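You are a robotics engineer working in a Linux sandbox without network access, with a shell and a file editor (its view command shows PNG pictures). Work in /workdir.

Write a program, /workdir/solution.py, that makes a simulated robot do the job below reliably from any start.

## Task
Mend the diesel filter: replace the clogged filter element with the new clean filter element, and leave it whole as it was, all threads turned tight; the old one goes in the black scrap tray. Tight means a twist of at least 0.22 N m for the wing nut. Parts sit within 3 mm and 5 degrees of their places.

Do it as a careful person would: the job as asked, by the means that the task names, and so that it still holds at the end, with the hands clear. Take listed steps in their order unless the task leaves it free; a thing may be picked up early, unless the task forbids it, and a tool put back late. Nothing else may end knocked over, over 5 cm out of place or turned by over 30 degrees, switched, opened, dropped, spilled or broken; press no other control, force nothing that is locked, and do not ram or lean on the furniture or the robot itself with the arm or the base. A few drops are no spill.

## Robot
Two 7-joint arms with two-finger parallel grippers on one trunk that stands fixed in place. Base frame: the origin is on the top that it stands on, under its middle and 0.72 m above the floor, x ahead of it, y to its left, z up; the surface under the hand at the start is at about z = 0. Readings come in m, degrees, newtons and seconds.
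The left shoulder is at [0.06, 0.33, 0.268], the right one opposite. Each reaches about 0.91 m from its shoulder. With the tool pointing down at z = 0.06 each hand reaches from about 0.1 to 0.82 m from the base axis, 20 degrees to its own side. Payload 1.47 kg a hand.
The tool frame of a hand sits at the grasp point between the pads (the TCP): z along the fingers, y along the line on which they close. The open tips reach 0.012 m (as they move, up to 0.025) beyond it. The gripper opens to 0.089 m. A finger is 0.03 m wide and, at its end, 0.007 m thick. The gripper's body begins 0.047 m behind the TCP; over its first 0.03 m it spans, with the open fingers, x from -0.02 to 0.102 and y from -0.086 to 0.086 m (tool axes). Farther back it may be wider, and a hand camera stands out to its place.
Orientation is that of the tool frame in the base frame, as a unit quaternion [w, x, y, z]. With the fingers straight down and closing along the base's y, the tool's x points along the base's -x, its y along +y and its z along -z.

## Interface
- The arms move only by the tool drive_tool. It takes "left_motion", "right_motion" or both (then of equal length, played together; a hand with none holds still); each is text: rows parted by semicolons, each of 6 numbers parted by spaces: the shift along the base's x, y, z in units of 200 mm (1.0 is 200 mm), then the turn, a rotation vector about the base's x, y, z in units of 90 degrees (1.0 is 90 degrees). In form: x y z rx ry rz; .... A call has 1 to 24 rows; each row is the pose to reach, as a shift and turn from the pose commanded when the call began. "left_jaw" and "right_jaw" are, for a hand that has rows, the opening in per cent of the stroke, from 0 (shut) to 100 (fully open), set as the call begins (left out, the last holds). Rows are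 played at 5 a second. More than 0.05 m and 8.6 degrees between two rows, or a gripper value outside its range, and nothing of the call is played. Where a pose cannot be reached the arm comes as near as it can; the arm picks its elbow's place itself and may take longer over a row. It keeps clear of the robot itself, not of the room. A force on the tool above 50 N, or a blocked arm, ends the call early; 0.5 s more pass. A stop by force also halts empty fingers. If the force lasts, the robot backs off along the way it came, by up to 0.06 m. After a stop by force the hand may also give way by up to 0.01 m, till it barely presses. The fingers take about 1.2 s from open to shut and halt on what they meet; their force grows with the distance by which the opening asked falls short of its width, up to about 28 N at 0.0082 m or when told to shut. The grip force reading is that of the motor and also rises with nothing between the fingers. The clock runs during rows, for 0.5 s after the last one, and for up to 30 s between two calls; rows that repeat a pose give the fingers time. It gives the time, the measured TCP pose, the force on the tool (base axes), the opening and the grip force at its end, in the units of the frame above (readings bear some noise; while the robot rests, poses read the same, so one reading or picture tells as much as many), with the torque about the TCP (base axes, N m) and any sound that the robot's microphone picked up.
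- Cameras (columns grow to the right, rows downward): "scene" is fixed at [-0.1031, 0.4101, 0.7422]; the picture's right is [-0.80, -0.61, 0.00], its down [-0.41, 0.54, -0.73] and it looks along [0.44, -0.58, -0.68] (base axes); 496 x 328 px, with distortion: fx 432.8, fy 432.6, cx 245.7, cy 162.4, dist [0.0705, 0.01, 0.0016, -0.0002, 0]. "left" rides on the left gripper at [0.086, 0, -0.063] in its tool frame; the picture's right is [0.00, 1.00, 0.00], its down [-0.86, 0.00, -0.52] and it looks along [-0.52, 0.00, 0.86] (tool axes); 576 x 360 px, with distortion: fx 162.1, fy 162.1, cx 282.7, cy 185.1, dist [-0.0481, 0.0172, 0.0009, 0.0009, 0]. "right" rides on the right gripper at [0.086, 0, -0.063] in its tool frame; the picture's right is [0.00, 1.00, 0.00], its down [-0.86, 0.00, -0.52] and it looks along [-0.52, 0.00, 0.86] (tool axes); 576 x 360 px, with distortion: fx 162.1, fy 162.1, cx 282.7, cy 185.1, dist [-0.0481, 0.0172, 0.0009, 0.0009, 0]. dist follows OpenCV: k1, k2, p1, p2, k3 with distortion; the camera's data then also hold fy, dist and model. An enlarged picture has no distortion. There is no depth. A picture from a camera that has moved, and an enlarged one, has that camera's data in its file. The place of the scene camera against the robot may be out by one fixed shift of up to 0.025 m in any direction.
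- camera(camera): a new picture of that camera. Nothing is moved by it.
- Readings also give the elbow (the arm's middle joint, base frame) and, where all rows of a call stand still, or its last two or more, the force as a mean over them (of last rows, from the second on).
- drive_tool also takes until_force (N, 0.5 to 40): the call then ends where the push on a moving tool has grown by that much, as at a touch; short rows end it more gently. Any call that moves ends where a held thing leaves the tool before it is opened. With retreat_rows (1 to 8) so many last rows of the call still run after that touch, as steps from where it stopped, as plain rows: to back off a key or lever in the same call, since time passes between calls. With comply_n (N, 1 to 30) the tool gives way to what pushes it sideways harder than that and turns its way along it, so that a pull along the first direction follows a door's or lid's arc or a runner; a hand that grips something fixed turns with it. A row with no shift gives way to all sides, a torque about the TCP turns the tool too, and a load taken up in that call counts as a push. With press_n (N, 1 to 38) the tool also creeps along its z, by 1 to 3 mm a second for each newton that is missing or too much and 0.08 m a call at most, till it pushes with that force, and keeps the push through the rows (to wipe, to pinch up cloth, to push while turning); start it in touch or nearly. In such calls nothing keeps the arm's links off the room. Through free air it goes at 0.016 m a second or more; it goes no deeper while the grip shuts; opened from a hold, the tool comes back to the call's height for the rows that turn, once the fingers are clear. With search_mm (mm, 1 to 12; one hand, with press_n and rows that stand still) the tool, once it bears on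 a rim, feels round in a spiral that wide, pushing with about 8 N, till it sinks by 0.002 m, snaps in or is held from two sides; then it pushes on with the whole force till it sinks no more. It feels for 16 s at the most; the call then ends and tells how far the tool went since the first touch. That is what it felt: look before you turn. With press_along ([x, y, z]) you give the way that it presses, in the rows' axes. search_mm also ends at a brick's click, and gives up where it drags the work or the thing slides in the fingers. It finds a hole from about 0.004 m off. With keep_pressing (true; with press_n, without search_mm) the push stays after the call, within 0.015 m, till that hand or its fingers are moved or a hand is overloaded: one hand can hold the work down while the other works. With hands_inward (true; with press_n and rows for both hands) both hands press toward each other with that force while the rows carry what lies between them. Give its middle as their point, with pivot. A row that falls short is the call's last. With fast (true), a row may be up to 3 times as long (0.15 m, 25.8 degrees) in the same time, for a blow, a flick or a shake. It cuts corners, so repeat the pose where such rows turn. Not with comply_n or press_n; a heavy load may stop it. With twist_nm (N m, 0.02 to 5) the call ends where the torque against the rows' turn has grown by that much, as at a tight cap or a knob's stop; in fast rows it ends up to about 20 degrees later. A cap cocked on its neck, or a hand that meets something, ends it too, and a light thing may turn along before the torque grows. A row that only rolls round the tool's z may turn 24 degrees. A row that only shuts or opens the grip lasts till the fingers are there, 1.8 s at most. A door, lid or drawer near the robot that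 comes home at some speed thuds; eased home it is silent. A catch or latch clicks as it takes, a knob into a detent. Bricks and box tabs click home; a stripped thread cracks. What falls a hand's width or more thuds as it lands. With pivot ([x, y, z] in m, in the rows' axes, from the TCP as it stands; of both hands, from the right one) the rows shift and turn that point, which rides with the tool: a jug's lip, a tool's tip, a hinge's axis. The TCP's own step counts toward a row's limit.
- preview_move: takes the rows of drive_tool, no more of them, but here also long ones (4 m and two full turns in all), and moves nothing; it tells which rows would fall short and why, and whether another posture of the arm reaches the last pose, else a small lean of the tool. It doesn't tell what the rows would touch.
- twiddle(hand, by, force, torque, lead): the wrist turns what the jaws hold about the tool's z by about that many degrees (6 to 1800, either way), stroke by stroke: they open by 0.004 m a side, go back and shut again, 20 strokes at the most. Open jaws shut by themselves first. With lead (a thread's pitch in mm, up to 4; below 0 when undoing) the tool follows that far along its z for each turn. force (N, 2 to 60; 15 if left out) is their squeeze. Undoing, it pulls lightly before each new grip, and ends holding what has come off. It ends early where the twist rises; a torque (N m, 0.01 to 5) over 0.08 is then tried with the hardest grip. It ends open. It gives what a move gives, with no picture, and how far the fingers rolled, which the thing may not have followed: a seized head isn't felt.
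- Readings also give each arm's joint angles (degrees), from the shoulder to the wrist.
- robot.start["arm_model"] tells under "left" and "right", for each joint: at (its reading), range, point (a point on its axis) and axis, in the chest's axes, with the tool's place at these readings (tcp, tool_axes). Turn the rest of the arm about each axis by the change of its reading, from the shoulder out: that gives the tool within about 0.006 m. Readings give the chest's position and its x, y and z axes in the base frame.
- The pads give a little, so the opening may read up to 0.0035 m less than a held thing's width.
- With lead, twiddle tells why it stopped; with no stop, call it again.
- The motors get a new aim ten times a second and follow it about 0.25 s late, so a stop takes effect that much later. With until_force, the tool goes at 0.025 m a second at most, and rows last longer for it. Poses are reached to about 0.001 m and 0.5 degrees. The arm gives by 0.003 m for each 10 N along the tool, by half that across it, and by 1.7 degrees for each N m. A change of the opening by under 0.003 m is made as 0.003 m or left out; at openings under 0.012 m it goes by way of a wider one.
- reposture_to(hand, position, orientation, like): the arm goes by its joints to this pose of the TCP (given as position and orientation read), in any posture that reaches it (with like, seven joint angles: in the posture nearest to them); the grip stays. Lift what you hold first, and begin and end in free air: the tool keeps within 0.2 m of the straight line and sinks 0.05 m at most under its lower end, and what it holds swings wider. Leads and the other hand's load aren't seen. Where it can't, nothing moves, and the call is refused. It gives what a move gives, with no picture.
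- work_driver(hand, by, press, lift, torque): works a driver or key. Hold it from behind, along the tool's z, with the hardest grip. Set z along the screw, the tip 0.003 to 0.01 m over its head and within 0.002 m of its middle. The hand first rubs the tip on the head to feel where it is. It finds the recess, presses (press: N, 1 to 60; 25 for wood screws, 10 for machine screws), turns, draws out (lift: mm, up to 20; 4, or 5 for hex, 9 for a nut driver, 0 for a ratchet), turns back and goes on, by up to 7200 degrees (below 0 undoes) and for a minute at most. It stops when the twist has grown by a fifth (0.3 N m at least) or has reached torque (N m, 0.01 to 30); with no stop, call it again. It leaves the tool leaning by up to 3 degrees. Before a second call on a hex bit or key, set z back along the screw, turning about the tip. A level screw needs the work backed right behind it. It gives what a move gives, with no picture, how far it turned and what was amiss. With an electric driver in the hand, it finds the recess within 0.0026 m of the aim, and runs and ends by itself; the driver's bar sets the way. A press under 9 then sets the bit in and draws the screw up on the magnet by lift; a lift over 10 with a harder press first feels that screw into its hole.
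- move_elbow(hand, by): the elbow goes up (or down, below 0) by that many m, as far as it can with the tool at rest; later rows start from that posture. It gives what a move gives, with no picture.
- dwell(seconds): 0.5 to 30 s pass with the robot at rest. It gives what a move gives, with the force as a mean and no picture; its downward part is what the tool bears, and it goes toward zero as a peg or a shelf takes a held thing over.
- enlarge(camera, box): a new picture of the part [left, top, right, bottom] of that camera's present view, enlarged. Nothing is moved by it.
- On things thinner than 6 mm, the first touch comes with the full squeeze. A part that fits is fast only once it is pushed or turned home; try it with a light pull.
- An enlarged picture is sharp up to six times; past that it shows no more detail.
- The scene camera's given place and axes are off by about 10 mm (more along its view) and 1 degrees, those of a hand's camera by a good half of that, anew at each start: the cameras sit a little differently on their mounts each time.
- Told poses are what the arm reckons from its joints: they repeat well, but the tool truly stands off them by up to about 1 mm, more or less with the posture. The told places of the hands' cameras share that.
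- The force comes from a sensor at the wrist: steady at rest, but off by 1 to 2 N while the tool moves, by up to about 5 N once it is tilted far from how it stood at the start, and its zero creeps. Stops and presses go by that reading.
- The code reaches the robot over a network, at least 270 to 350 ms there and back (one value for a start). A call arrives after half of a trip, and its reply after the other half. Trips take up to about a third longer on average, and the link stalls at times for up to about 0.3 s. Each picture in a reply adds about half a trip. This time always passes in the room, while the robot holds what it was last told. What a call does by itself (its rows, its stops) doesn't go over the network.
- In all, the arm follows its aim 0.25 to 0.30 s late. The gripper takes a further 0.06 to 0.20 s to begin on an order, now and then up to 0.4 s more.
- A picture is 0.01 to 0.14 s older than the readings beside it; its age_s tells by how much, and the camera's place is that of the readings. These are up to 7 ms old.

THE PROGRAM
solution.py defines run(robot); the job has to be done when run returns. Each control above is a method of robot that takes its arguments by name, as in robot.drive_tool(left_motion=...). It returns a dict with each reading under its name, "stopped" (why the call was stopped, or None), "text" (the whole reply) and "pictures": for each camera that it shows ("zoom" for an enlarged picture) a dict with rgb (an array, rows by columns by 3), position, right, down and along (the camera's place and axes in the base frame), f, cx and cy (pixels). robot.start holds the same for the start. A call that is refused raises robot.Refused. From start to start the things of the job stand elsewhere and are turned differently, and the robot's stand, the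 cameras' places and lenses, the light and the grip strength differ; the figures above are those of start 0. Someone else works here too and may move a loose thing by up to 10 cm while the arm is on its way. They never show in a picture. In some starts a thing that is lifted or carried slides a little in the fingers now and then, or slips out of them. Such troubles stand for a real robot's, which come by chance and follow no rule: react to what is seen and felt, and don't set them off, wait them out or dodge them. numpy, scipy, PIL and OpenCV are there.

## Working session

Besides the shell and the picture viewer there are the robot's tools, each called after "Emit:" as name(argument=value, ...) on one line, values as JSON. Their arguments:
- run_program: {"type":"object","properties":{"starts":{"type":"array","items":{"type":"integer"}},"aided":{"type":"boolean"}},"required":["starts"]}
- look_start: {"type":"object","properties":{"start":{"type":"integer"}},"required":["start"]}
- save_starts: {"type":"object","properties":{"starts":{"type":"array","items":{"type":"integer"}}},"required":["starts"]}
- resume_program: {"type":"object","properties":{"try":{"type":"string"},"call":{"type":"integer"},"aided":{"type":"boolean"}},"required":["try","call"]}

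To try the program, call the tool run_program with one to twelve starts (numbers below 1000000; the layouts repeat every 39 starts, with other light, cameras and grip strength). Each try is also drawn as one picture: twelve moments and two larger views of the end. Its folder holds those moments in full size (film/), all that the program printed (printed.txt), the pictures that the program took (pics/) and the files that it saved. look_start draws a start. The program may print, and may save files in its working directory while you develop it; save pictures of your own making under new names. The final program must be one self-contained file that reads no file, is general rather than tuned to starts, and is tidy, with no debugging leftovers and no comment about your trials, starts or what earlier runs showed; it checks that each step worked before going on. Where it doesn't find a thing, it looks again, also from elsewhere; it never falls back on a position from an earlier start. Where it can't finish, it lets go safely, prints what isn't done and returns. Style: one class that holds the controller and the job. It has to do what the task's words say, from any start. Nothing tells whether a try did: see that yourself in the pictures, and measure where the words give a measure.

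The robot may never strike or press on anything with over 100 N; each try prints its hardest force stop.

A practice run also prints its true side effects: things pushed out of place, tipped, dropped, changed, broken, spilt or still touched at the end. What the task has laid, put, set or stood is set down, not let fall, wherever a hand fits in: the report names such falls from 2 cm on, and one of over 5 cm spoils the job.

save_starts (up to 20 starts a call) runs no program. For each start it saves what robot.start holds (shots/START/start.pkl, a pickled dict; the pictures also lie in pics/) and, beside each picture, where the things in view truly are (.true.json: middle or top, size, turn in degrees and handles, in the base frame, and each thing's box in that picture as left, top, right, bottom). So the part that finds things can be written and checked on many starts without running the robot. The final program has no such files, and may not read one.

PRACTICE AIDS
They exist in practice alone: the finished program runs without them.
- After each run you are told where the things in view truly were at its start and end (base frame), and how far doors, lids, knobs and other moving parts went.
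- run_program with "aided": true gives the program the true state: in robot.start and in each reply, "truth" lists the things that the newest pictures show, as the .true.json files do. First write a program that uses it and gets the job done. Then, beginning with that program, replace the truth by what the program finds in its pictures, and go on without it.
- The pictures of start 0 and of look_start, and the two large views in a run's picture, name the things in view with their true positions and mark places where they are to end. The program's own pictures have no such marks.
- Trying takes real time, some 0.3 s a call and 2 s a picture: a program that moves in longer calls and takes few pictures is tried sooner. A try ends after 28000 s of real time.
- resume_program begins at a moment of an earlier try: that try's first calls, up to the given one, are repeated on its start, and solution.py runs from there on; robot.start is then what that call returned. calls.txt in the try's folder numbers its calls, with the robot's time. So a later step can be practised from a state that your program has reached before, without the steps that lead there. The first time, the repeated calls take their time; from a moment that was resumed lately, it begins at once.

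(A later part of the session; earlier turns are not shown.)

View /workdir/runs/049_start238/film.png

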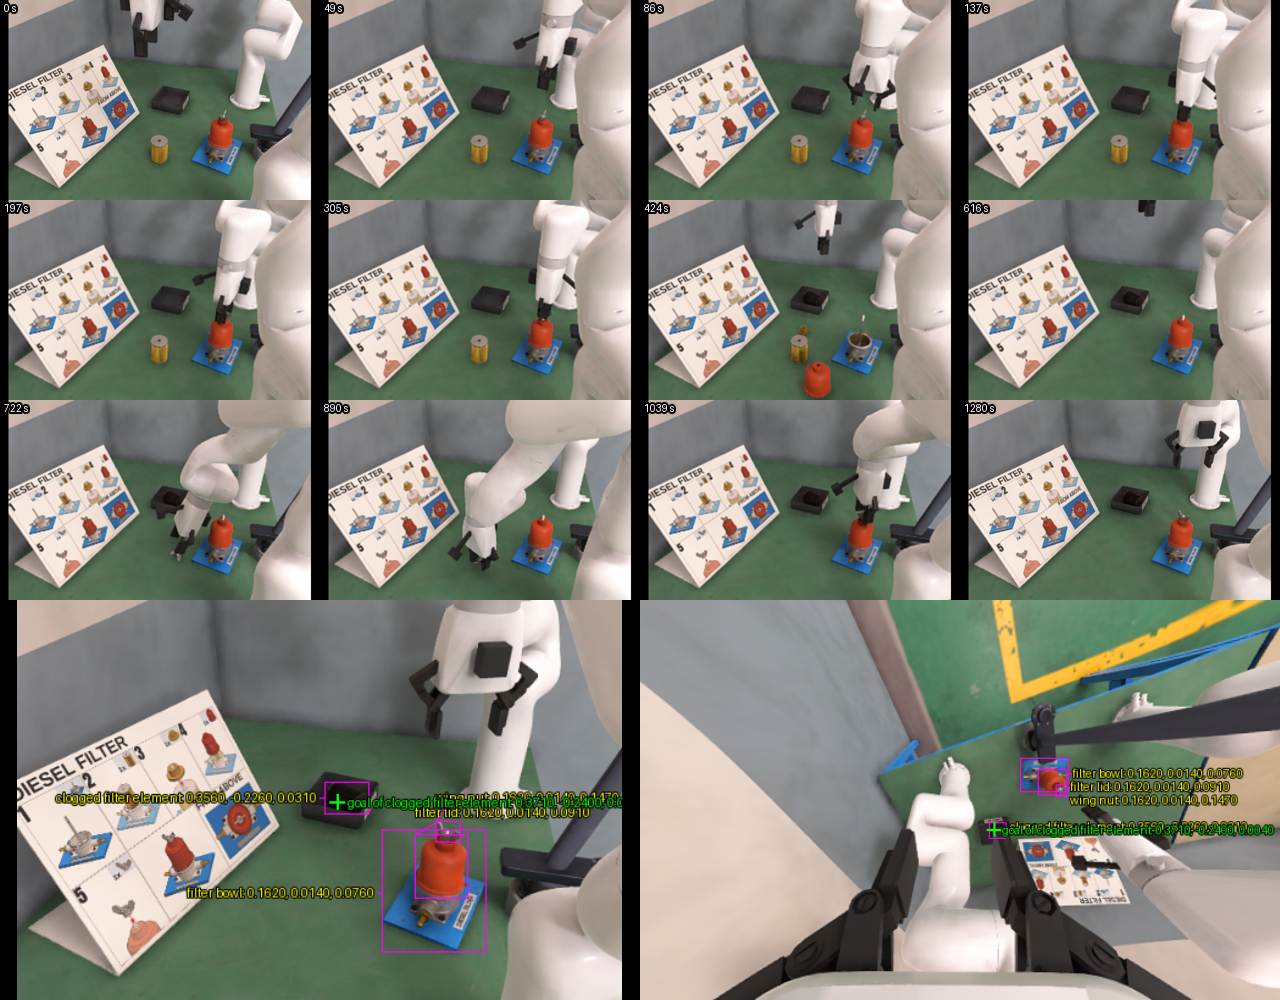

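```bash
cd /workdir; cat runs/049_start238/printed.txt; wc -l runs/049_start238/calls.txt; cut -c1-170 runs/049_start238/calls.txt | sed -n 150,400p
```

```text
Trying again: the part has slipped from the fingers.
Trying again: the part has slipped from the fingers.
Trying again: the left arm has not reached its posture.
Trying again: the fingers have missed their hold.
Trying again: the fingers have missed their hold.
Trying again: the part has slipped from the fingers.
The wing nut is down on the lid, with a twist of 0.43 N m.
The filter has its clean element and is tight; the clogged element is in the scrap tray.
624 runs/049_start238/calls.txt
150 285.2 s drive_tool
151 285.6 s enlarge
152 287.5 s drive_tool
153 288.9 s drive_tool
154 290.3 s drive_tool
155 291.6 s drive_tool
156 293.7 s drive_tool
157 295.4 s drive_tool
158 296.7 s drive_tool
159 302.4 s drive_tool
160 304.8 s drive_tool
161 307.5 s drive_tool
162 307.9 s enlarge
163 309.5 s drive_tool
164 312.3 s drive_tool
165 314.3 s drive_tool
166 315.6 s drive_tool
167 318.1 s drive_tool
168 319.4 s drive_tool
169 319.7 s enlarge
170 323.7 s drive_tool
171 326.9 s drive_tool
172 327.2 s camera
173 327.8 s enlarge
174 333.8 s drive_tool
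175 336.3 s drive_tool
176 336.7 s enlarge
177 338.6 s drive_tool
178 342.1 s drive_tool
179 344.0 s drive_tool
180 344.4 s enlarge
181 347.0 s drive_tool
182 349.5 s drive_tool
183 352.0 s drive_tool
184 353.7 s drive_tool
185 357.8 s drive_tool
186 360.6 s drive_tool
187 362.3 s drive_tool
188 364.0 s drive_tool
189 364.4 s enlarge
190 367.1 s drive_tool
191 369.4 s drive_tool
192 369.8 s enlarge
193 371.7 s drive_tool
194 375.5 s drive_tool
195 377.4 s drive_tool
196 377.7 s enlarge
197 380.3 s drive_tool
198 382.2 s drive_tool
199 383.9 s drive_tool
200 386.4 s drive_tool
201 388.6 s drive_tool
202 392.7 s drive_tool
203 395.4 s drive_tool
204 397.2 s drive_tool
205 398.9 s drive_tool
206 399.2 s enlarge
207 402.1 s drive_tool
208 404.5 s drive_tool
209 404.9 s enlarge
210 406.9 s drive_tool
211 410.3 s drive_tool
212 412.8 s drive_tool
213 413.2 s enlarge
214 415.8 s drive_tool
215 418.4 s drive_tool
216 421.8 s drive_tool
217 424.2 s drive_tool
218 425.6 s move_elbow
219 426.9 s drive_tool
220 430.0 s drive_tool
221 431.5 s drive_tool
222 431.8 s enlarge
223 434.7 s drive_tool
224 437.4 s drive_tool
225 437.8 s camera
226 438.4 s enlarge
227 441.1 s enlarge
228 444.0 s enlarge
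229 446.9 s enlarge
230 449.8 s enlarge
231 452.9 s enlarge
232 456.8 s drive_tool
233 459.5 s drive_tool
234 459.9 s enlarge
235 461.8 s drive_tool
236 465.3 s drive_tool
237 466.6 s drive_tool
238 467.9 s drive_tool
239 469.3 s drive_tool
240 471.7 s drive_tool
241 472.1 s enlarge
242 474.0 s drive_tool
243 476.4 s drive_tool
244 478.8 s drive_tool
245 480.0 s move_elbow
246 480.4 s enlarge
247 481.1 s enlarge
248 482.9 s drive_tool
249 484.2 s drive_tool
250 489.2 s drive_tool
251 494.1 s drive_tool
252 499.0 s drive_tool
253 503.4 s drive_tool
254 504.8 s drive_tool
255 505.2 s enlarge
256 507.2 s drive_tool
257 509.1 s drive_tool
258 510.6 s drive_tool
259 511.0 s enlarge
260 514.2 s drive_tool
261 516.1 s drive_tool
262 516.5 s enlarge
263 518.4 s drive_tool
264 521.9 s drive_tool
265 523.2 s drive_tool
266 525.4 s drive_tool
267 525.8 s enlarge
268 527.7 s drive_tool
269 530.1 s drive_tool
270 532.5 s drive_tool
271 532.9 s enlarge
272 533.7 s enlarge
273 535.5 s drive_tool
274 536.8 s drive_tool
275 541.7 s drive_tool
276 546.2 s drive_tool
277 547.8 s drive_tool
278 548.2 s enlarge
279 550.1 s drive_tool
280 552.2 s drive_tool
281 553.5 s drive_tool
282 555.1 s drive_tool
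283 555.4 s enlarge
284 558.6 s drive_tool
285 560.1 s drive_tool
286 560.4 s enlarge
287 562.9 s drive_tool
288 566.4 s drive_tool
289 568.4 s drive_tool
290 568.8 s enlarge
291 570.7 s drive_tool
292 573.1 s drive_tool
293 575.8 s drive_tool
294 577.1 s move_elbow
295 577.4 s enlarge
296 578.2 s enlarge
297 580.0 s drive_tool
298 581.3 s drive_tool
299 582.6 s drive_tool
300 583.9 s drive_tool
301 589.2 s drive_tool
302 594.5 s drive_tool
303 599.4 s drive_tool
304 600.9 s drive_tool
305 601.2 s enlarge
306 603.3 s drive_tool
307 605.3 s drive_tool
308 606.6 s drive_tool
309 608.2 s drive_tool
310 608.5 s enlarge
311 612.8 s drive_tool
312 615.5 s drive_tool
313 617.8 s reposture_to
314 620.7 s reposture_to
315 623.6 s reposture_to
316 625.8 s reposture_to
317 628.4 s drive_tool
318 630.3 s drive_tool
319 631.8 s move_elbow
320 632.1 s enlarge
321 634.1 s drive_tool
322 635.9 s drive_tool
323 636.2 s enlarge
324 640.1 s drive_tool
325 641.4 s drive_tool
326 641.8 s enlarge
327 644.4 s drive_tool
328 646.9 s drive_tool
329 647.2 s enlarge
330 650.0 s drive_tool
331 650.4 s enlarge
332 653.0 s drive_tool
333 653.4 s enlarge
334 658.6 s drive_tool
335 660.5 s drive_tool
336 660.9 s enlarge
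337 665.4 s drive_tool
338 668.9 s drive_tool
339 670.8 s drive_tool
340 672.5 s drive_tool
341 675.5 s drive_tool
342 678.3 s drive_tool
343 681.5 s drive_tool
344 683.7 s reposture_to
345 685.2 s drive_tool
346 689.2 s drive_tool
347 690.5 s drive_tool
348 692.4 s reposture_to
349 695.1 s drive_tool
350 696.4 s drive_tool
351 697.7 s drive_tool
352 698.0 s enlarge
353 702.2 s drive_tool
354 705.4 s drive_tool
355 705.7 s camera
356 706.3 s enlarge
357 713.8 s drive_tool
358 716.9 s drive_tool
359 717.4 s enlarge
360 722.0 s drive_tool
361 725.5 s drive_tool
362 728.0 s drive_tool
363 730.0 s drive_tool
364 732.9 s drive_tool
365 735.6 s drive_tool
366 738.3 s drive_tool
367 741.0 s drive_tool
368 743.5 s drive_tool
369 743.9 s enlarge
370 748.0 s drive_tool
371 751.0 s drive_tool
372 751.4 s camera
373 751.9 s enlarge
374 760.4 s drive_tool
375 763.4 s drive_tool
376 765.9 s drive_tool
377 769.0 s drive_tool
378 769.4 s enlarge
379 773.5 s drive_tool
380 777.0 s drive_tool
381 779.4 s drive_tool
382 781.4 s drive_tool
383 784.3 s drive_tool
384 787.0 s drive_tool
385 789.9 s drive_tool
386 793.1 s drive_tool
387 795.8 s drive_tool
388 797.1 s move_elbow
389 799.6 s drive_tool
390 801.1 s move_elbow
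391 801.4 s enlarge
392 805.6 s drive_tool
393 808.7 s drive_tool
394 809.1 s camera
395 809.7 s enlarge
396 818.2 s drive_tool
397 821.3 s drive_tool
398 821.7 s enlarge
399 825.9 s drive_tool
400 829.4 s drive_tool
```

```bash
cd /workdir; sed -n 420,800p solution.py
```

```text
    if tilt % 180 == 0:
        return [(yaw, tilt, 0) for yaw in (range(0, 180, 6) if thing.blocks else (0,))]
    rolls = (72, 90, 108) if thing.blocks and tilt == 90 else (90,)
    return [(yaw, tilt, roll) for yaw in range(0, 360, 15) for roll in rolls]


def leaning_angles(thing):
    """The ways in which a thing can lean against another, in coarse steps."""
    step, rolls = (24, np.arange(0, 180, 22.5)) if thing.blocks else (12, (0,))
    return [(yaw, tilt, roll) for tilt in range(18, 170, step) for roll in rolls
            for yaw in np.linspace(0, 360, int(360 / step * np.sin(np.radians(tilt))) + 1, endpoint=False)]


def lies_over(point, thing, pose):
    """Whether a point is over the footprint of the tray or of the filter's plate."""
    return np.all(abs((point - pose.place) @ pose.axes)[:2] < np.max(thing.blocks[0], 0)[:2] / 1000)


# ---------------------------------------------------------------- pictures

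def make_view(picture, tcp, tool, gap, mount):
    view = SimpleNamespace(picture=picture, tcp=tcp, tool=tool, gap=gap, cache={})
    view.size = np.array(picture["rgb"].shape[1::-1])
    view.image = cv2.GaussianBlur(np.sqrt(picture["rgb"].astype(np.float32) / 255), (0, 0), 0.8)
    return aim(view, mount)


def told_mount(picture, tcp, tool):
    """A mount is a camera's pose in the tool's frame: its position and a rotation vector."""
    axes = np.array([picture[key] for key in ("right", "down", "along")])
    return np.r_[(picture["position"] - tcp) @ tool, Rotation.from_matrix((axes @ tool).T).as_rotvec()]


def aim(view, mount):
    view.mount, view.eye = mount, view.tcp + view.tool @ mount[:3]
    view.axes = (view.tool @ Rotation.from_rotvec(mount[3:]).as_matrix()).T
    return view


def project(view, points):
    seen = (points - view.eye) @ view.axes.T
    x, y = np.moveaxis(seen[..., :2] / np.maximum(seen[..., 2:], 1e-3), -1, 0)
    picture = view.picture
    if picture.get("dist") is not None:
        k1, k2, p1, p2, k3 = picture["dist"]
        r2 = np.minimum(x * x + y * y, 6.0)
        gain = 1 + r2 * (k1 + r2 * (k2 + r2 * k3))
        x, y = x * gain + 2 * p1 * x * y + p2 * (r2 + 2 * x * x), y * gain + p1 * (r2 + 2 * y * y) + 2 * p2 * x * y
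    return np.stack([picture["cx"] + picture["f"] * x, picture["cy"] + picture.get("fy", picture["f"]) * y], -1)


def on_level(view, pixel, height):
    """Where the ray through a pixel meets the level plane at that height."""
    picture = view.picture
    lens = np.array([[picture["f"], 0, picture["cx"]], [0, picture.get("fy", picture["f"]), picture["cy"]], [0, 0, 1]])
    dist = None if picture.get("dist") is None else np.array(picture["dist"], float)
    ray = np.r_[cv2.undistortPoints(np.array([[pixel]], float), lens, dist)[0, 0], 1] @ view.axes
    return view.eye + ray * (height - view.eye[2]) / min(ray[2], -1e-3)


def sample(image, pixels):
    pixels = np.clip(pixels, -10, 5000).astype(np.float32)
    return cv2.remap(image, pixels[..., 0], pixels[..., 1], cv2.INTER_LINEAR)


def square(size):
    return np.ones((size, size), np.uint8)


def colours(view):
    """Masks of the colours in a view, judged against the green of the bench."""
    if "colours" not in view.cache:
        logs = np.log(cv2.GaussianBlur(view.picture["rgb"].astype(np.float32), (0, 0), 0.9) + 4)
        tones = np.dstack([logs[..., 0] - logs[..., 1], logs[..., 2] - logs[..., 1], logs[..., 1]])
        green = (tones[..., 0] + tones[..., 1] < -0.25) & (abs(tones[..., 0] - tones[..., 1]) < 0.4)
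        bench_tone = np.median(tones[green], 0) if green.sum() > 500 else (-0.22, -0.22, 4.6)
        red, blue, light = np.moveaxis(tones - bench_tone, -1, 0)
        bench = (red + blue < 0.26) & (abs(red - blue) < 0.3)
        grey = ~bench & (red - blue > -0.45) & (red - blue < 0.6)
        masks = dict(bench=bench, grey=grey, dark=grey & (light < -0.15), pale=grey & (light > 0),
                     blue=blue - red > 0.55, red=(red > 0.85) & (red + blue > 0.3),
                     yellow=(red - blue > 0.65) & (red + blue <= 0.3))
        view.cache["colours"] = {name: mask.astype(np.uint8) for name, mask in masks.items()}
    return view.cache["colours"]


def silhouette(view, thing, pose):
    """The mask of a thing's convex outline, and the area of that outline, also beyond the picture."""
    hull = cv2.convexHull(np.clip(project(view, points_of(thing, pose)), -2000, 2000).astype(np.int32))
    return cv2.fillConvexPoly(np.zeros(view.size[::-1], np.uint8), hull, 1), max(cv2.contourArea(hull), 1)


def colour_share(view, thing, pose):
    """The share of a thing's outline that is filled with its own colours."""
    inside, area = silhouette(view, thing, pose)
    return sum((colours(view)[colour] & inside).sum() for colour in thing.colours) / area


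def patches(view, thing, known, covered):
    """Where the middle of a thing may be: at patches of its colours, of about its size, that are no part of the known
    things and have bench or those things round them. To part a thing from a like-coloured one that it has fallen
    against, further passes cut out the covered points of the bench, and whatever is broad."""
    masks, found = colours(view), []
    ground, taken, cut = masks["bench"].astype(float), np.zeros_like(masks["bench"]), np.zeros_like(masks["bench"])
    columns, rows = np.clip(project(view, covered), 0, view.size - 1).round().astype(int).T
    cut[rows, columns] = 1
    for name, pose in known.items():
        inside = cv2.dilate(silhouette(view, THINGS[name], pose)[0], square(5))
        ground = np.maximum(ground, 0.4 * inside)
        if name != "filter":
            taken |= inside & (masks["dark"] if name == "tray" else 1)
    full = max(2 * thing.radius, thing.height) * 2 * thing.radius
    broad = cv2.morphologyEx(1 - masks["bench"], cv2.MORPH_OPEN, cv2.getStructuringElement(cv2.MORPH_ELLIPSE, (21, 21)))
    for colour, left_out in product(thing.colours, (0, cv2.dilate(cut, square(5)), broad)):
        mask = cv2.morphologyEx(masks[colour] & (1 - (taken | left_out)), cv2.MORPH_CLOSE, square(3))
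        count, labels, stats, centres = cv2.connectedComponentsWithStats(mask)
        for label in np.flatnonzero(stats[1:count, cv2.CC_STAT_AREA] >= 10) + 1:
            point = on_level(view, centres[label], 0.005 if colour == "blue" else 0.55 * thing.height)
            area = stats[label, cv2.CC_STAT_AREA] * ((point - view.eye) @ view.axes[2] / view.picture["f"]) ** 2
            to_arm = min(np.linalg.norm((point - shoulder)[:2]) for shoulder in SHOULDERS.values())
            if 0.04 * full < area < 2.5 * full and point[0] > -0.02 and 0.11 < to_arm < 0.75:
                patch = (labels == label).astype(np.uint8)
                ring = cv2.dilate(patch, square(15)) > cv2.dilate(patch, square(7))
                merit = ground[ring].mean() * min(area / (0.25 * full), 1)
                if merit > 0.03:
                    found.append((merit, point))
    return spread_out([point for _, point in sorted(found, key=lambda patch: -patch[0])], thing.radius, 10)


def bare_bench(view, points):
    return sample(cv2.morphologyEx(colours(view)["bench"], cv2.MORPH_OPEN, square(7)), project(view, points)) > 0


def find_walls(bare):
    """The two walls of the corner, as the square pair of lines that the bench runs along: rows of nx, ny, offset."""
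    bare = cv2.morphologyEx(bare.astype(np.uint8), cv2.MORPH_OPEN, square(3))
    _, labels, stats, _ = cv2.connectedComponentsWithStats(bare)
    cells = MAP[(labels > 0) & (stats[labels, cv2.CC_STAT_AREA] > 400)][:, :2]
    if len(cells) == 0:
        raise RuntimeError("the bench is not to be seen")

    def corner(angle):
        normals = direction(np.array([angle, angle - 90]))[:, :2]
        depth = cells @ normals.T
        return np.sum(depth > depth.max(0) - 0.025), np.c_[normals, np.sort(depth, 0)[-20] + 0.005]

    return max((corner(angle) for angle in range(-20, 66)), key=lambda found: found[0])[1]


# ---------------------------------------------------------------- fitting shapes to pictures

def outline(view, body, place, axes):
    """The edges of a body that the view sees: points and directions, in the body's frame."""
    eye = (view.eye - place) @ axes
    points, tangents, n1, n2 = body.edges.transpose(1, 0, 2)
    front1, front2 = (np.sum((eye - points) * normal, 1) > 0 for normal in (n1, n2))
    keep = (front1 != front2) | (front1 & (np.sum(n1 * n2, 1) < 0.8))
    points, tangents = [points[keep]], [tangents[keep]]

    r, z, nr, nz = body.walls.T
    cosine = (nr * r - nz * (eye[2] - z)) / (nr * np.hypot(*eye[:2]) + 1e-12)
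    keep = abs(cosine) < 1
    for side in (-1, 1):
        out = direction(heading(eye) + side * np.degrees(np.arccos(cosine[keep])))
        points.append(out * r[keep, None] + UP * z[keep, None])
        tangents.append(UP * nr[keep, None] - out * nz[keep, None])
    points, tangents = np.concatenate(points), np.concatenate(tangents)

    rays = points[:, None] + unit(eye - points)[:, None] * np.geomspace(0.001, 0.14, 40)[:, None]
    rows, columns = (np.clip(length / SECTION_CELL + 0.5, 0, size - 1).astype(int)
                     for length, size in zip((rays[..., 2], np.hypot(rays[..., 0], rays[..., 1])), body.section.shape))
    hidden = (body.section[rows, columns] > 0) & (rays[..., 2] > 0)
    for planes in body.planes:
        hidden |= (rays @ planes[:, :3].T + planes[:, 3]).max(-1) < -0.0002
    x, y, z = np.moveaxis((rays @ axes.T + place - view.tcp) @ view.tool, -1, 0)
    hidden |= (abs(x) < 0.017) & (z < FINGER_TIPS) & (z > -0.06) & (abs(abs(y) - view.gap / 2 - 0.006) < 0.0068)
    pixels = project(view, points @ axes.T + place)
    keep = ~hidden.any(1) & ((pixels > 4) & (pixels < view.size - 5)).all(1)
    return points[keep], tangents[keep]


def seen_edges(view, body, place, axes):
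    """The visible edge points of a body, with their pixels and the normals to them in the picture."""
    points, tangents = outline(view, body, place, axes)
    world = points @ axes.T + place
    pixels = project(view, world)
    along = unit(project(view, world + 1e-4 * tangents @ axes.T) - pixels)
    return points, pixels, along[:, ::-1] * (-1, 1)


def edge_field(view, blur):
    """For each pixel, the direction of the colour edge there, as a double-angle vector of length up to 1."""
    if blur not in view.cache:
        gx, gy = (cv2.Sobel(view.image, -1, *order, scale=1 / 8) for order in ((1, 0), (0, 1)))
        xx, yy, xy = (gx * gx).sum(2), (gy * gy).sum(2), (gx * gy).sum(2)
        field = np.dstack([xx - yy, 2 * xy]) / (xx + yy + 0.02 ** 2)[..., None]
        view.cache[blur] = cv2.GaussianBlur(field, (0, 0), blur)
    return view.cache[blur]


def agreement(view, body, place, axes, shifts=((0, 0, 0),), blur=0.7):
    """How well the picture's edges bear the body out (up to 1), for each shift of its place. Edges that all run
    one way, as those of any straight thing do, count for nothing."""
    points, _, normals = seen_edges(view, body, place, axes)
    if len(points) < 40:
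        return np.zeros(len(shifts))
    thin = slice(None, None, 1 + len(points) // 250)
    expected = direction(2 * heading(normals[thin]))[:, :2]
    field = sample(edge_field(view, blur), project(view, points[thin] @ axes.T + place + np.array(shifts)[:, None]))
    return np.mean(np.sum(field * (expected - expected.mean(0)), 2), 1)


def match_edges(view, body, place, axes, reach):
    """For each edge point of the body, the picture's edge within so many pixels, with a weight."""
    points, pixels, normals = seen_edges(view, body, place, axes)
    if len(points) == 0:
        return points, pixels, normals, np.zeros(0)
    steps = np.arange(-reach - 1, reach + 1.01, 0.5)
    lines = pixels[:, None] + steps[:, None] * normals[:, None]
    shades = sum(sample(view.image, lines + k * normals[:, None, ::-1] * (-1, 1)) for k in (-1, 0, 1)) / 3
    slope = np.linalg.norm(shades[:, 2:] - shades[:, :-2], axis=2)
    before, here, after = slope[:, :-2], slope[:, 1:-1], slope[:, 2:]
    merit = np.minimum(here, 0.06) * (here >= before) * (here > after) * np.exp(-(steps[2:-2] / reach) ** 2)
    best = np.arange(len(points)), merit.argmax(1)
    bend = np.maximum(2 * here[best] - before[best] - after[best], 1e-6)
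    offset = steps[2:-2][best[1]] + np.clip(0.25 * (after[best] - before[best]) / bend, -0.25, 0.25)
    weight = np.clip((here[best] - 0.008) / 0.03, 0, 1) * (merit[best] > 0)
    return points, pixels + offset[:, None] * normals, normals, weight


def misfit(view, matches, place, axes):
    points, pixels, normals, weight = matches
    return np.sum((project(view, points @ axes.T + place) - pixels) * normals, 1) * weight


def refine(view, body, place, axes, slack, reaches=(4, 3, 2)):
    """Fit a pose to the edges. Slack is how far it may give: along x, y, z in m, and about them in degrees."""
    slack = np.array(slack, float)
    free = np.flatnonzero(slack)

    def moved(x):
        change = np.zeros(6)
        change[free] = x * slack[free]
        return place + change[:3], Rotation.from_rotvec(change[3:], degrees=True).as_matrix() @ axes

    def residuals(x, matches):
        return np.r_[misfit(view, matches, *moved(x)), x]

    x = np.zeros(len(free))
    for reach in reaches:
        matches = match_edges(view, body, *moved(x), reach)
        x = least_squares(residuals, x, args=(matches,), loss="cauchy", f_scale=reach / 3, max_nfev=12).x
    fit = make_pose(*moved(x))
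    fit.score = agreement(view, body, fit.place, fit.axes)[0]
    if not body.planes:
        fit.axes = turned_like(fit.axes, axes)
    return fit


def locate(view, body, poses, reach, slack, lifts=(0,)):
    """Search round each pose, sideways within reach and at the given lifts, then refine the best finds."""
    pixel = np.linalg.norm(poses[0][0] - view.eye) / view.picture["f"]
    step, kept = (reach / 10, 8) if len(poses) > 200 else (max(2 * pixel, reach / 16), 3)
    line = np.arange(-round(reach / step), round(reach / step) + 1) * step
    shifts = np.array([(x, y, z) for x in line for y in line for z in lifts])
    blur = round(max(1.5, 0.6 * step / pixel))
    finds = []
    for place, axes in poses:
        scores = agreement(view, body, place, axes, shifts, blur)
        finds.append((scores.max(), place + shifts[scores.argmax()], axes))
    finds.sort(key=lambda find: -find[0])
    fits = [refine(view, body, place, axes, slack, (2 * blur + 2,) * 2 + (4, 3, 2)) for _, place, axes in finds[:kept]]
    return max(fits, key=lambda fit: fit.score)


def calibrate(views, body, place, axes):
    """The camera's true mount, and the pose of a standing body, from several views of that body."""
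    told = views[0].mount
    slack, lifts = (0.02, 0.02, 0.01, 1, 1, 6), (-0.008, 0, 0.008)
    fits = [locate(view, body, [(place, axes)], 0.02, slack, lifts) for view in views]
    poses = [(fit.place, fit.axes) for fit in fits]
    scale = np.array([0.005] * 3 + [0.01] * 3 + [0.02, 0.02, 10])

    def unpack(x):
        for view in views:
            aim(view, told + x[:6] * scale[:6])
        return place + np.r_[x[6:8] * scale[6:8], 0], turn(UP, x[8] * scale[8]) @ axes

    def residuals(x, matches):
        pose = unpack(x)
        return np.concatenate([misfit(view, match, *pose) for view, match in zip(views, matches)] + [x])

    x = np.zeros(9)
    for reach in (3, 4, 3, 2):
        matches = [match_edges(view, body, *pose, reach) for view, pose in zip(views, poses)]
        x = least_squares(residuals, x, args=(matches,), loss="cauchy", f_scale=reach / 3, max_nfev=25).x
        poses = [unpack(x)] * len(views)
    score = min(agreement(view, body, *poses[0])[0] for view in views)
    return views[0].mount, SimpleNamespace(place=poses[0][0], axes=poses[0][1], score=score)


# ---------------------------------------------------------------- the robot at its job

class Mechanic:
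    """Works with one arm at a time, the other folded away. A step that fails raises RuntimeError and is tried again."""

    def __init__(self, robot):
        self.robot = robot
        self.readings = dict(robot.start)
        self.lenses = {}                # the first view of each hand's camera, to aim enlargements with
        for self.hand in SIDES:
            picture = robot.start["pictures"][self.hand]
            mount = told_mount(picture, self.tcp, self.tool)
            self.lenses[self.hand] = make_view(picture, self.tcp, self.tool, self.gap, mount)
        self.mounts = {}                # each camera's true mount, once it is measured
        self.walls = np.zeros((0, 3))
        self.bare = np.zeros(MAP.shape[:2], bool)
        self.leaflet = []               # posts that stand for the leaflet
        self.snags = {hand: [] for hand in SIDES}       # stances beyond which an arm has not got
        self.found = {}                 # the poses of the things that are not in the hand
        self.stack = ["old", "cup", "lid", "nut"]
        self.scrapped = False           # whether the clogged element has been set down in the tray
        self.load = None                # what the hand holds: its name, and its pose in the tool's frame

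    # ------------------------------------------------------------ readings

    def call(self, control, **arguments):
        try:
            reply = getattr(self.robot, control)(**arguments)
        except self.robot.Refused as refusal:
            raise RuntimeError(f"{control} was refused: {refusal}") from refusal
        self.readings.update(reply)
        return reply

    def reading(self, name):
        return np.array(self.readings[f"{self.hand}_{name}"])

    @property
    def tcp(self):
        return self.reading("position")

    @property
    def tool(self):
        return Rotation.from_quat(np.roll(self.reading("orientation"), -1)).as_matrix()

    @property
    def gap(self):
        return float(self.reading("finger_gap"))

    @property
    def stance(self):
        """The present stance; its yaw runs on beyond half a turn as the wrist's joint does."""
        tool = self.tool
        yaw = yaw_at(self.hand, self.tcp, SIDES[self.hand] * self.reading("joint angles")[6])
        yaw += wrap(heading(tool[:, 1]) - 90 - yaw)
        return np.r_[self.tcp, yaw, np.degrees(np.arctan2(tool[2, 0], -tool[2, 2]))]

    @property
    def held(self):
        """The pose of the load in the base frame."""
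        return make_pose(self.tcp + self.tool @ self.load.place, self.tool @ self.load.axes)

    def twist(self):
        """The torque with which the nut holds back against tightening, as a mean of several readings."""
        return np.mean([self.call("dwell", seconds=0.5)[f"{self.hand}_torque"][2] for _ in range(5)])

    # ------------------------------------------------------------ moving

    def drive(self, rows, gap=None, **options):
        """Play rows of shifts and turns; True if the touch, twist or search that was asked for has ended them."""
        options[f"{self.hand}_motion"] = "; ".join(" ".join(f"{x:.5f}" for x in row / ROW_UNITS) for row in rows)
        if gap is not None:
            options[f"{self.hand}_jaw"] = 100 * min(float(gap) / STROKE, 1)
        reply = self.call("drive_tool", **options)
        stopped = reply["stopped"] or ""
        if "left the tool" in stopped or (self.load and self.gap < 0.002):
            self.load = None
            raise RuntimeError("the part has slipped from the fingers")
        as_asked = "asked" in stopped or "search_mm" in options
        if any("out of reach" in key for key in reply) or (stopped and not as_asked):
            self.snags[self.hand].append(self.stance)
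```

```bash
cd /workdir; sed -n 800,1200p solution.py
```

```text
            self.snags[self.hand].append(self.stance)
            raise RuntimeError(stopped or "the arm could not follow its way")
        return bool(stopped)

    def set_jaws(self, gap, **options):
        self.drive(np.zeros((2, 6)), gap, **options)

    def follow(self, stances, step=0.035, gap=None, **options):
        """Move through one or more stances; True if a touch has ended the move."""
        stances = spaced(np.vstack([self.stance, stances]), step)
        for part in np.array_split(stances, 1 + (len(stances) - 1) // 22):
            turns = Rotation.from_matrix(tool_axes(part) @ self.tool.T).as_rotvec(degrees=True)
            rows = np.c_[part[:, :3] - self.tcp, turns]
            if self.drive([*rows, rows[-1]], gap, **options):
                return True
        return False

    def feel(self, stance, force=3, step=0.003):
        """Move slowly toward a stance; True if something is touched on the way."""
        return self.follow(stance, step, until_force=force)

    def settle(self, stance):
        for _ in range(3):
            if np.linalg.norm(self.tcp - stance[:3]) > 0.0006:
                self.follow(stance)

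    def raise_elbow(self):
        """Bring the arm back into one upright plane if its elbow has drifted aside; near a wall, do so early."""
        elbow = self.reading("elbow")
        to_wall = np.min(self.walls[:, 2] - self.walls[:, :2] @ elbow[:2], initial=1)
        drift = np.linalg.norm(elbow - arm_balls(self.hand, self.stance[None])[0, 6, :3])
        if drift > (0.06 if to_wall > 0.22 else 0.03):
            self.call("move_elbow", hand=self.hand, by=0.3)

    def spin(self, angle, step, rise=0, gap=None, **options):
        """Turn the tool about the upright by rows of that step; True if a twist has ended the turn."""
        count = int(abs(angle) / step) + 1
        rows = np.linspace(np.zeros(6), (0, 0, rise, 0, 0, angle), count + 1)[1:]
        return self.drive(rows, gap, **options)

    def cruising_height(self):
        hang = np.linalg.norm(points_of(THINGS[self.load.name], self.load), axis=1).max() if self.load else 0
        return CRUISE + max(hang, FINGER_TIPS)

    def swing_to(self, stance):
        """Go to a stance by the joints, ending with the whole arm in one upright plane."""
        orientation = np.roll(Rotation.from_matrix(tool_axes(stance)).as_quat(), 1)
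        self.call("reposture_to", hand=self.hand, position=stance[:3].tolist(), orientation=orientation.tolist(),
                  like=upright_joints(self.hand, stance).tolist())
        if np.linalg.norm(self.tcp - stance[:3]) > 0.02:
            raise RuntimeError(f"the {self.hand} arm has not reached its posture")

    def rise(self, height=0):
        top = self.stance
        top[2] = max(top[2], height, self.cruising_height())
        self.follow(within_reach(self.hand, np.linspace(self.stance, top, 8)), 0.02)
        if points_outward(self.hand, top) or top[4] > 45:
            self.swing_to(within_reach(self.hand, self.stance[None] * (1, 1, 1, 1, 0))[0])

    def travel(self, goal, gap=None):
        """Go to a stance over the tops of things, by the route that has most room."""
        if points_outward(self.hand, self.stance) or self.stance[4] > 45:
            self.rise()
        if points_outward(self.hand, goal):
            above = np.r_[goal[:2], self.cruising_height(), goal[3:]]
            self.travel(np.r_[above[:4], 0], gap)
            self.swing_to(above)
            self.follow(goal, 0.02)
            return
        start = self.stance
        goal = np.r_[goal[:3], yaw_at(self.hand, goal[:3], roll_at(self.hand, goal)), goal[4]]
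        level = max(start[2], goal[2], self.cruising_height())
        heights = (level, level + 0.06, level + 0.12, self.cruising_height())
        routes = [route(self.hand, start, goal, height, bow) for height in heights for bow in BOWS]

        def crowding(legs):
            room = self.clearance(self.hand, np.vstack(legs)[4:-4], max(self.gap, gap or 0), reach=False)
            return np.sum(np.maximum(ROOMY - 0.01 - room, 0) ** 2).round(5)

        legs = [leg for leg in min(routes, key=crowding) if np.any(np.ptp(leg, axis=0) > (0.002, 0.002, 0.002, 1, 1))]
        for leg in legs:
            options = dict(gap=gap) if leg is legs[-1] else {}
            if options and self.clearance(self.hand, leg[-4:], gap or self.gap, reach=False).min() < -0.005:
                options["until_force"] = 10
            if self.follow(leg[1:], **options):
                self.snags[self.hand].append(self.stance)
                raise RuntimeError("the hand has met something on its way")
            self.raise_elbow()
        if gap is not None and abs(self.gap - min(gap, STROKE)) > 0.004:
            self.set_jaws(gap)

    def swing_through(self, stops):
        for stop in stops:
            self.swing_to(polar_stance(self.hand, *stop))

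    def use(self, hand):
        """Fold the working arm away and bring out the other, unless it is the one that is wanted."""
        if hand != self.hand:
            self.travel(polar_stance(self.hand, *FOLDING[0]))
            self.swing_through(FOLDING[1:])
            self.hand = hand
            self.swing_through(FOLDING[-2::-1])

    # ------------------------------------------------------------ room to move

    def clearance(self, hand, stances, gap, ignore=(), reach=True):
        """For each stance, the least gap from the arm and its load to anything that it must not touch."""
        load = []
        if self.load:
            thing = THINGS[self.load.name]
            load = [(*middle_of(thing, self.load), max(thing.radius, thing.height / 2) + 0.005)]
        arm, grip = arm_balls(hand, stances), hand_balls(stances, gap, load)
        balls = np.concatenate([arm[:, 5:], grip], 1)
        other = "left" if hand == "right" else "right"
        rest = polar_stance(other, *FOLDING[-1])[None]
        posts = self.leaflet + [post for name, pose in self.found.items() if name not in [*ignore, *self.stack]
                                for post in posts_of(THINGS[name], pose)]
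        if "filter" in self.found and "filter" not in ignore:
            posts += [(*self.found["filter"].place[:2], part.radius, part.seat + part.height + 0.008)
                      for part in map(THINGS.get, self.stack)]
        to_walls = (self.walls[:, 2] - balls[..., :2] @ self.walls[:, :2].T - balls[..., 3:]).min((1, 2), initial=1)
        to_walls -= 0.0015 * sideways_lean(hand, stances)
        gaps = [np.minimum(to_walls, 4 * to_walls),
                gaps_to_posts(balls, np.reshape(posts, (-1, 4))),
                gaps_to_balls(balls, POLE) - 0.01,
                gaps_to_balls(balls, np.vstack([arm_balls(other, rest)[0], hand_balls(rest, STROKE)[0]])) - 0.04,
                gaps_to_balls(np.concatenate([arm[:, -2:], grip], 1), arm[:, :5]) + 0.01,
                (balls[:, :15, 2] - balls[:, :15, 3]).min(1) + 0.01]
        for snag in self.snags[hand]:       # a snag rules out a goal at any height, but a route only near its own
            apart = np.c_[(stances - snag)[:, :2 if reach else 3], 0.001 * wrap(stances[:, 3] - snag[3])]
            gaps.append(np.linalg.norm(apart, axis=1) - 0.03)
        if reach:
            span = np.linalg.norm(arm_plane(hand, stances)[2], axis=1)
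            gaps += [span - SHORTEST_REACH, LONGEST_REACH - span]
        return np.min(gaps, 0)

    def room(self, hand, stances, gap, ignore=()):
        """For each stance, the room there and on the way down to it; far below 0 where it strains the wrist."""
        on_the_way = [shifted(stances, lift * UP) for lift in (0.08, 0.15)]
        if stances[:, 4].any():
            on_the_way += [drawn_back(stances, 0.055), shifted(stances, 0.18 * UP) * (1, 1, 1, 1, 0)]
        rooms = [self.clearance(hand, shifted(stances, lift * UP), gap, ignore) for lift in (0, 0.04)]
        rooms += [self.clearance(hand, above, gap, ignore, reach=False) for above in on_the_way]
        return np.minimum(np.min(rooms, 0), ROOMY) - strains_wrist(hand, stances)

    def easiest(self, hand, stances, gap, ignore=(), costs=0):
        """The stance with most room, and that room; the costs and the roll of the wrist count against a stance."""
        rooms = self.room(hand, stances, gap, ignore)
        index = np.argmax(rooms - costs - 5e-5 * abs(roll_at(hand, stances)))
        best = stances[index]
        return np.r_[best[:3], yaw_at(hand, best[:3], roll_at(hand, best)), best[4]], rooms[index]

    def best_hold(self, hand, name, ignore=()):
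        """The best way to take a part, with its stance and merit. One that merely moves the part is the last choice."""
        choices = holds(THINGS[name], self.found[name])
        for index, hold in enumerate(choices):
            hold.stance, room = self.easiest(hand, hold.stances, hold.width + 0.025, [name, *ignore])
            hold.index, hold.merit = index, min(room, room / 10) - hold.cost if hold.cost else room
            if hold.merit > 0:
                return hold
        return max(choices, key=lambda hold: hold.merit)

    def stroke_middle(self, hand):
        """The roll round which the hand has most room to wind the nut, and that room."""
        place = self.found["filter"].place + (THINGS["nut"].seat + THINGS["nut"].grip) * UP
        rolls = np.arange(-LARGEST_ROLL, LARGEST_ROLL + 1, 15)
        room = self.clearance(hand, stances_at(place, yaw_at(hand, place, rolls)), NUT_GAP, ["filter"])
        rooms = {middle: min(room[abs(rolls - middle) <= 120].min(), ROOMY) for middle in (0, 15, -15, 30, -30)}
        return max(rooms.items(), key=lambda item: item[1])

    def stud_stances(self, name):
        place = self.found["filter"].place + (THINGS[name].seat + THINGS[name].grip) * UP
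        return stances_at(place, range(0, 360, 10))

    def tray_stances(self, tcp_height):
        tray = self.found["tray"]
        offsets = np.array([(x, y, 0) for x in (0, -0.02, 0.02) for y in (0, -0.02, 0.02)])
        return stances_at(tray.place + offsets @ tray.axes.T + tcp_height * UP, range(0, 360, 15))

    def room_at_tray(self, hand, name):
        return self.easiest(hand, self.tray_stances(THINGS[name].grip), THINGS[name].width + 0.02, ["tray"])[1]

    def room_at_stud(self, hand, name):
        room = self.easiest(hand, self.stud_stances(name), THINGS[name].width + 0.02, ["filter"])[1]
        return min(room, self.stroke_middle(hand)[1]) if name == "nut" else room

    def room_to_right(self, hand, name):
        spots = self.free_spots(hand, LARGEST_TILT)
        stances = np.c_[spots + FINGER_TIPS * UP, yaw_at(hand, spots, 0), np.full(len(spots), LARGEST_TILT)]
        return self.room(hand, stances, THINGS[name].waist[1] + 0.02, [name]).max()

    def has_room(self, room_at, name):
        """Whether the working hand has room for a part at a place, or nearly as much as the other hand."""
        return room_at(self.hand, name) >= min(0, max(room_at(hand, name) for hand in SIDES) - KEEP_HAND)

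    def choose_hand(self, name, room_at=None):
        """Take the hand with most room to fetch a part and bring it to a place; the working one has the preference."""

        def merit(hand):
            room = self.room_at_stud(hand, name) if name in self.stack else self.best_hold(hand, name).merit
            return min(room, max(room_at(hand, name), -0.02) if room_at else ROOMY) + KEEP_HAND * (hand == self.hand)

        self.use(max(SIDES, key=merit))
        if self.hand not in self.mounts:
            self.calibrate_camera()

    def free_spots(self, hand, tilt):
        """Points on the bare bench with room round them, the best first. A hand that tilts outward needs far ones."""
        normals = self.walls[:, :2].T
        near_side = np.min([shoulder[:2] @ normals for shoulder in SHOULDERS.values()], 0)
        reach = np.linalg.norm((MAP - SHOULDERS[hand])[..., :2], axis=-1)
        usable = (MAP[..., :2] @ normals > near_side + 0.07).all(-1) & (MAP[..., 0] > 0.13)
        usable &= (reach > 0.23) & (reach < 0.57 + 0.001 * max(tilt, 0))
        points = MAP[usable]
        room = 0.01 * cv2.distanceTransform(self.bare.astype(np.uint8), cv2.DIST_L2, 5)[usable] + 0.02
        for name, pose in self.found.items():
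            x, y, radius, _ = posts_of(THINGS[name], pose)[0]
            room = np.minimum(room, np.hypot(points[:, 0] - x, points[:, 1] - y) - radius)
        work = self.found["filter"].place if "filter" in self.found else self.tcp
        merits = np.minimum(room, 0.1) - 0.1 * np.linalg.norm(points - work, axis=1)
        merits -= 2 * np.maximum(0.23 + 0.004 * tilt - reach[usable], 0)
        order = np.argsort(-merits)
        spots = spread_out(points[order][room[order] > 0.06], 0.035, 150 if tilt else 12)
        if not spots:
            raise RuntimeError("there is no free spot on the bench")
        return np.array(spots)

    # ------------------------------------------------------------ looking

    def look(self, point=None, size=0):
        """A view from the working hand: the whole of it, or enlarged to a field of that size round a point."""
        if point is None:
            picture = self.call("camera", camera=self.hand)["pictures"][self.hand]
        else:
            lens = self.lenses[self.hand]
            point = lens.tcp + lens.tool @ ((point - self.tcp) @ self.tool)
            depth = max((point - lens.eye) @ lens.axes[2], 0.02)
            share = np.clip(size * lens.picture["f"] / depth / lens.size[1], 0.17, 1)
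            corner = np.clip(project(lens, point) - share * lens.size / 2, 0, (1 - share) * lens.size)
            box = np.r_[corner, corner + share * lens.size].round().astype(int).tolist()
            picture = self.call("enlarge", camera=self.hand, box=box)["pictures"]["zoom"]
        mount = self.mounts.get(self.hand, self.lenses[self.hand].mount)
        return make_view(picture, self.tcp, self.tool, self.gap, mount)

    def fit(self, view, name, poses, reach):
        """The pose in which the view shows a thing at rest, near one of the given poses; None if it does not."""
        body = filter_body(self.stack) if name == "filter" else THINGS[name].body
        fit = locate(view, body, poses, reach, (0.02, 0.02, 0, 0, 0, 6))
        if name in PARTS:
            propped = refine(view, body, fit.place, fit.axes, (0.005, 0.005, 0.005, 4, 4, 4), (6, 4, 3, 2))
            raised = bottom_of(THINGS[name], propped) - bottom_of(THINGS[name], fit)
            if propped.score > fit.score + 0.1 and abs(raised) < 0.009:
                fit = propped
        return fit if self.convincing(view, name, fit) else None

    def convincing(self, view, name, fit, least=0.32):
        """Whether the edges fit and the colours agree; less colour will do for a sure fit of an upright thing."""
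        least_share = 0.2 if fit.score > SURE and is_upright(fit) else 0.3
        return fit.score > least and (name == "filter" or colour_share(view, THINGS[name], fit) > least_share)

    def lies_free(self, thing, pose):
        """Whether a pose is clear of the bowl and of the leaflet's pictures, which can pass for parts."""
        posts = [post for post in self.leaflet if post[3] > 0.1]
        if "filter" in self.found:
            posts.append((*self.found["filter"].place[:2], thing.radius, STUD_TOP))
        return gaps_to_posts(np.r_[middle_of(thing, pose), 0.008][None], np.reshape(posts, (-1, 4))) > 0

    def fits_near(self, view, name, point, reach):
        """The fits for a thing near a point of the bench, the tray or the filter's plate: for each way in which it
        can rest by itself and, if none is sure, for a part that leans against something."""
        thing = THINGS[name]
        floors = [THINGS[under].floor for under in ("tray", "filter")
                  if under in self.found and under != name and lies_over(point, THINGS[under], self.found[under])]
        point = np.r_[point[:2], max(floors, default=0)]
        fits = [self.fit(view, name, poses_over(point, thing, resting_angles(thing, tilt)), reach)
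                for tilt in thing.tilts]
        if name in PARTS and not any(fit and fit.score > SURE for fit in fits):
            poses = poses_over(point, thing, leaning_angles(thing))
            fit = locate(view, thing.body, poses, 0.8 * reach, (0.005, 0.005, 0.002, 12, 12, 12))
            if self.convincing(view, name, fit, SURE) and abs(bottom_of(thing, fit) - point[2]) < 0.009:
                fits.append(fit)
        return [fit for fit in fits if fit and self.lies_free(thing, fit)]

    def recognise(self, view, name):
        """Look closely at whatever may be the thing in a whole view, and note the best fit."""
        thing, fits = THINGS[name], [self.found.pop(name, None)]
        points = patches(view, thing, self.found, MAP[~self.bare])
        if name in HIDING_PLACES:
            under, places = HIDING_PLACES[name]
            points += list(self.found[under].place + places @ self.found[under].axes.T)
        for point in points:
            close = self.look(point, 2 * max(thing.radius, thing.height / 2) + 0.08)
            fits += self.fits_near(close, name, point, 0.05 if thing.radius > 0.025 else 0.025)
            if any(fit and fit.score > SURE + 0.07 for fit in fits):
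                break
        if any(fits):
            self.found[name] = max(filter(None, fits), key=lambda fit: fit.score)

    def search(self, *names, least_views=0):
        """Look over the bench from one place after another until the things are found for sure."""
        names = [name for name in names if name not in self.found]
        for count, lookout in enumerate(LOOKOUTS):
            missing = [name for name in names if name not in self.found or self.found[name].score < SURE]
            if not missing and count >= least_views:
                return
            stance = within_reach(self.hand, np.r_[lookout, 0][None])
            if self.clearance(self.hand, stance, self.gap, reach=False)[0] > 0.02:
                self.travel(stance[0])
                view = self.look()
                self.bare |= bare_bench(view, MAP)
                for name in missing:
                    self.recognise(view, name)
        for name in names:
            if name not in self.found:
                raise RuntimeError(f"the {THINGS[name].label} is not to be seen")

    def survey(self):
        """Find the things of the job, and take whatever else hides the bench for the leaflet."""
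        self.search("filter", "new", "tray", least_views=3)
        within_walls = (MAP[..., :2] @ self.walls[:, :2].T < self.walls[:, 2] - 0.03).all(-1)
        hidden = ~self.bare & within_walls & (MAP[..., 0] > 0.2)
        for name, pose in self.found.items():
            hidden &= np.linalg.norm(MAP - pose.place, axis=-1) > THINGS[name].radius + 0.03
        broad = cv2.dilate(cv2.erode(hidden.astype(np.uint8), square(7)), square(11)) > 0
        hidden &= broad & (np.linalg.norm(MAP, axis=-1) < 0.7)
        self.leaflet = leaflet_posts(MAP[::2, ::2][hidden[::2, ::2]], self.walls[0])

    def see_again(self, name):
        """Measure a thing that is in view afresh, and return the view. Fails where it is no longer there."""
        thing, pose = THINGS[name], self.found.pop(name)
        if name == "filter":
            view = self.look(pose.place + 0.11 * UP, 0.11)
        else:
            view = self.look(middle_of(thing, pose), 2 * max(thing.radius, thing.height / 2) + 0.035)
        fits = self.fits_near(view, name, middle_of(thing, pose), 0.02) if name in PARTS else []
        if not fits or not is_upright(pose):
            fits.append(self.fit(view, name, turned(pose, (0, -8, 8)), 0.02))
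        if not any(fits):
            raise RuntimeError(f"the {thing.label} is not where it was")
        fit = self.found[name] = max(filter(None, fits), key=lambda fit: fit.score)
        if not thing.blocks:
            fit.axes = turned_like(fit.axes, pose.axes)
        return view

    def on_stud(self, view, name):
        """The pose in which the view shows a part on the stud, at its seat or caught above it; None if it does not."""
        thing, stud = THINGS[name], self.found["filter"]
        poses = turned(make_pose(stud.place + thing.seat * UP, stud.axes), range(0, 180 if thing.blocks else 1, 4))
        fit = locate(view, thing.body, poses, 0, (0, 0, 0.005, 0, 0, 6), np.arange(0, 0.012, 0.001))
        if self.convincing(view, name, fit, 0.25):
            return fit
        fit = locate(view, thing.body, poses[::3], 0.004, (0.003, 0.003, 0.005, 4, 4, 6), np.arange(0, 0.04, 0.002))
        return fit if self.convincing(view, name, fit) else None

    def calibrate_camera(self):
        """Measure how the working hand's camera sits on its mount, from several views of the filter."""
        stud, views = self.found["filter"], []
        middle = self.stroke_middle(self.hand)[0]
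        for back, aside, height, roll in CALIBRATION:
            stance = stances_at(stud.place + height * UP, [yaw_at(self.hand, stud.place, middle + roll)])[0]
            stance = within_reach(self.hand, shifted(stance, -tool_axes(stance) @ (back, aside, 0))[None])
            if self.clearance(self.hand, stance, NUT_GAP, ["filter"], reach=False)[0] > 0.005:
                self.travel(stance[0], NUT_GAP)
                views.append(self.look(stud.place + 0.1 * UP, 0.15))
        if len(views) < 3:
            raise RuntimeError("there is no room to look at the filter")
        del self.found["filter"]
        mount, fit = calibrate(views, filter_body(self.stack), stud.place, stud.axes)
        if fit.score < 0.32:
            raise RuntimeError("the views of the filter do not agree")
        self.mounts[self.hand], self.found["filter"] = mount, fit

    def see_load(self, may_have_slid=True):
        """Measure how the upright load sits in the fingers."""
        thing, pose = THINGS[self.load.name], self.held
        view = self.look(middle_of(thing, pose), max(2 * thing.radius, thing.height) + 0.015)
        if may_have_slid:
            slides = np.arange(-0.014, 0.005, 0.001)
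            fit = locate(view, thing.body, [(pose.place, pose.axes)], 0, (0, 0, 0.005, 0, 0, 0), slides)
            if abs(fit.place[2] - pose.place[2]) > 0.0012:
                pose = fit
        poses = turned(pose, range(-28, 29, 4) if thing.blocks else (0,))
        fit = locate(view, thing.body, poses, 0.003, (0.003, 0.003, 0, 0, 0, 6))
        if self.convincing(view, self.load.name, fit):
            self.load.place, self.load.axes = (fit.place - self.tcp) @ self.tool, self.tool.T @ fit.axes

    # ------------------------------------------------------------ handling parts

    def carrying(self, points, yaws):
        """The stances that bring the load over each point, with its lowest part at the point's height."""
        stances = stances_at(points, yaws, self.load.release)
        axes = tool_axes(stances)
        lowest = (points_of(THINGS[self.load.name], self.load) @ axes[0, 2]).min()
        centre = self.load.place if self.load.purpose == "fitting" else middle_of(THINGS[self.load.name], self.load)
        stances[:, :3] -= np.c_[(axes @ centre)[:, :2], np.full(len(stances), lowest)]
        return stances

    def hover(self, stance):
        """Bring the laden hand over a stance, a little back from it so that the camera sees what lies below."""
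        back = -STAND_OFF * tool_axes(stance)[:, 0] * (1, 1, 0)
        over = shifted(stance, (self.cruising_height() - stance[2]) * UP)
```

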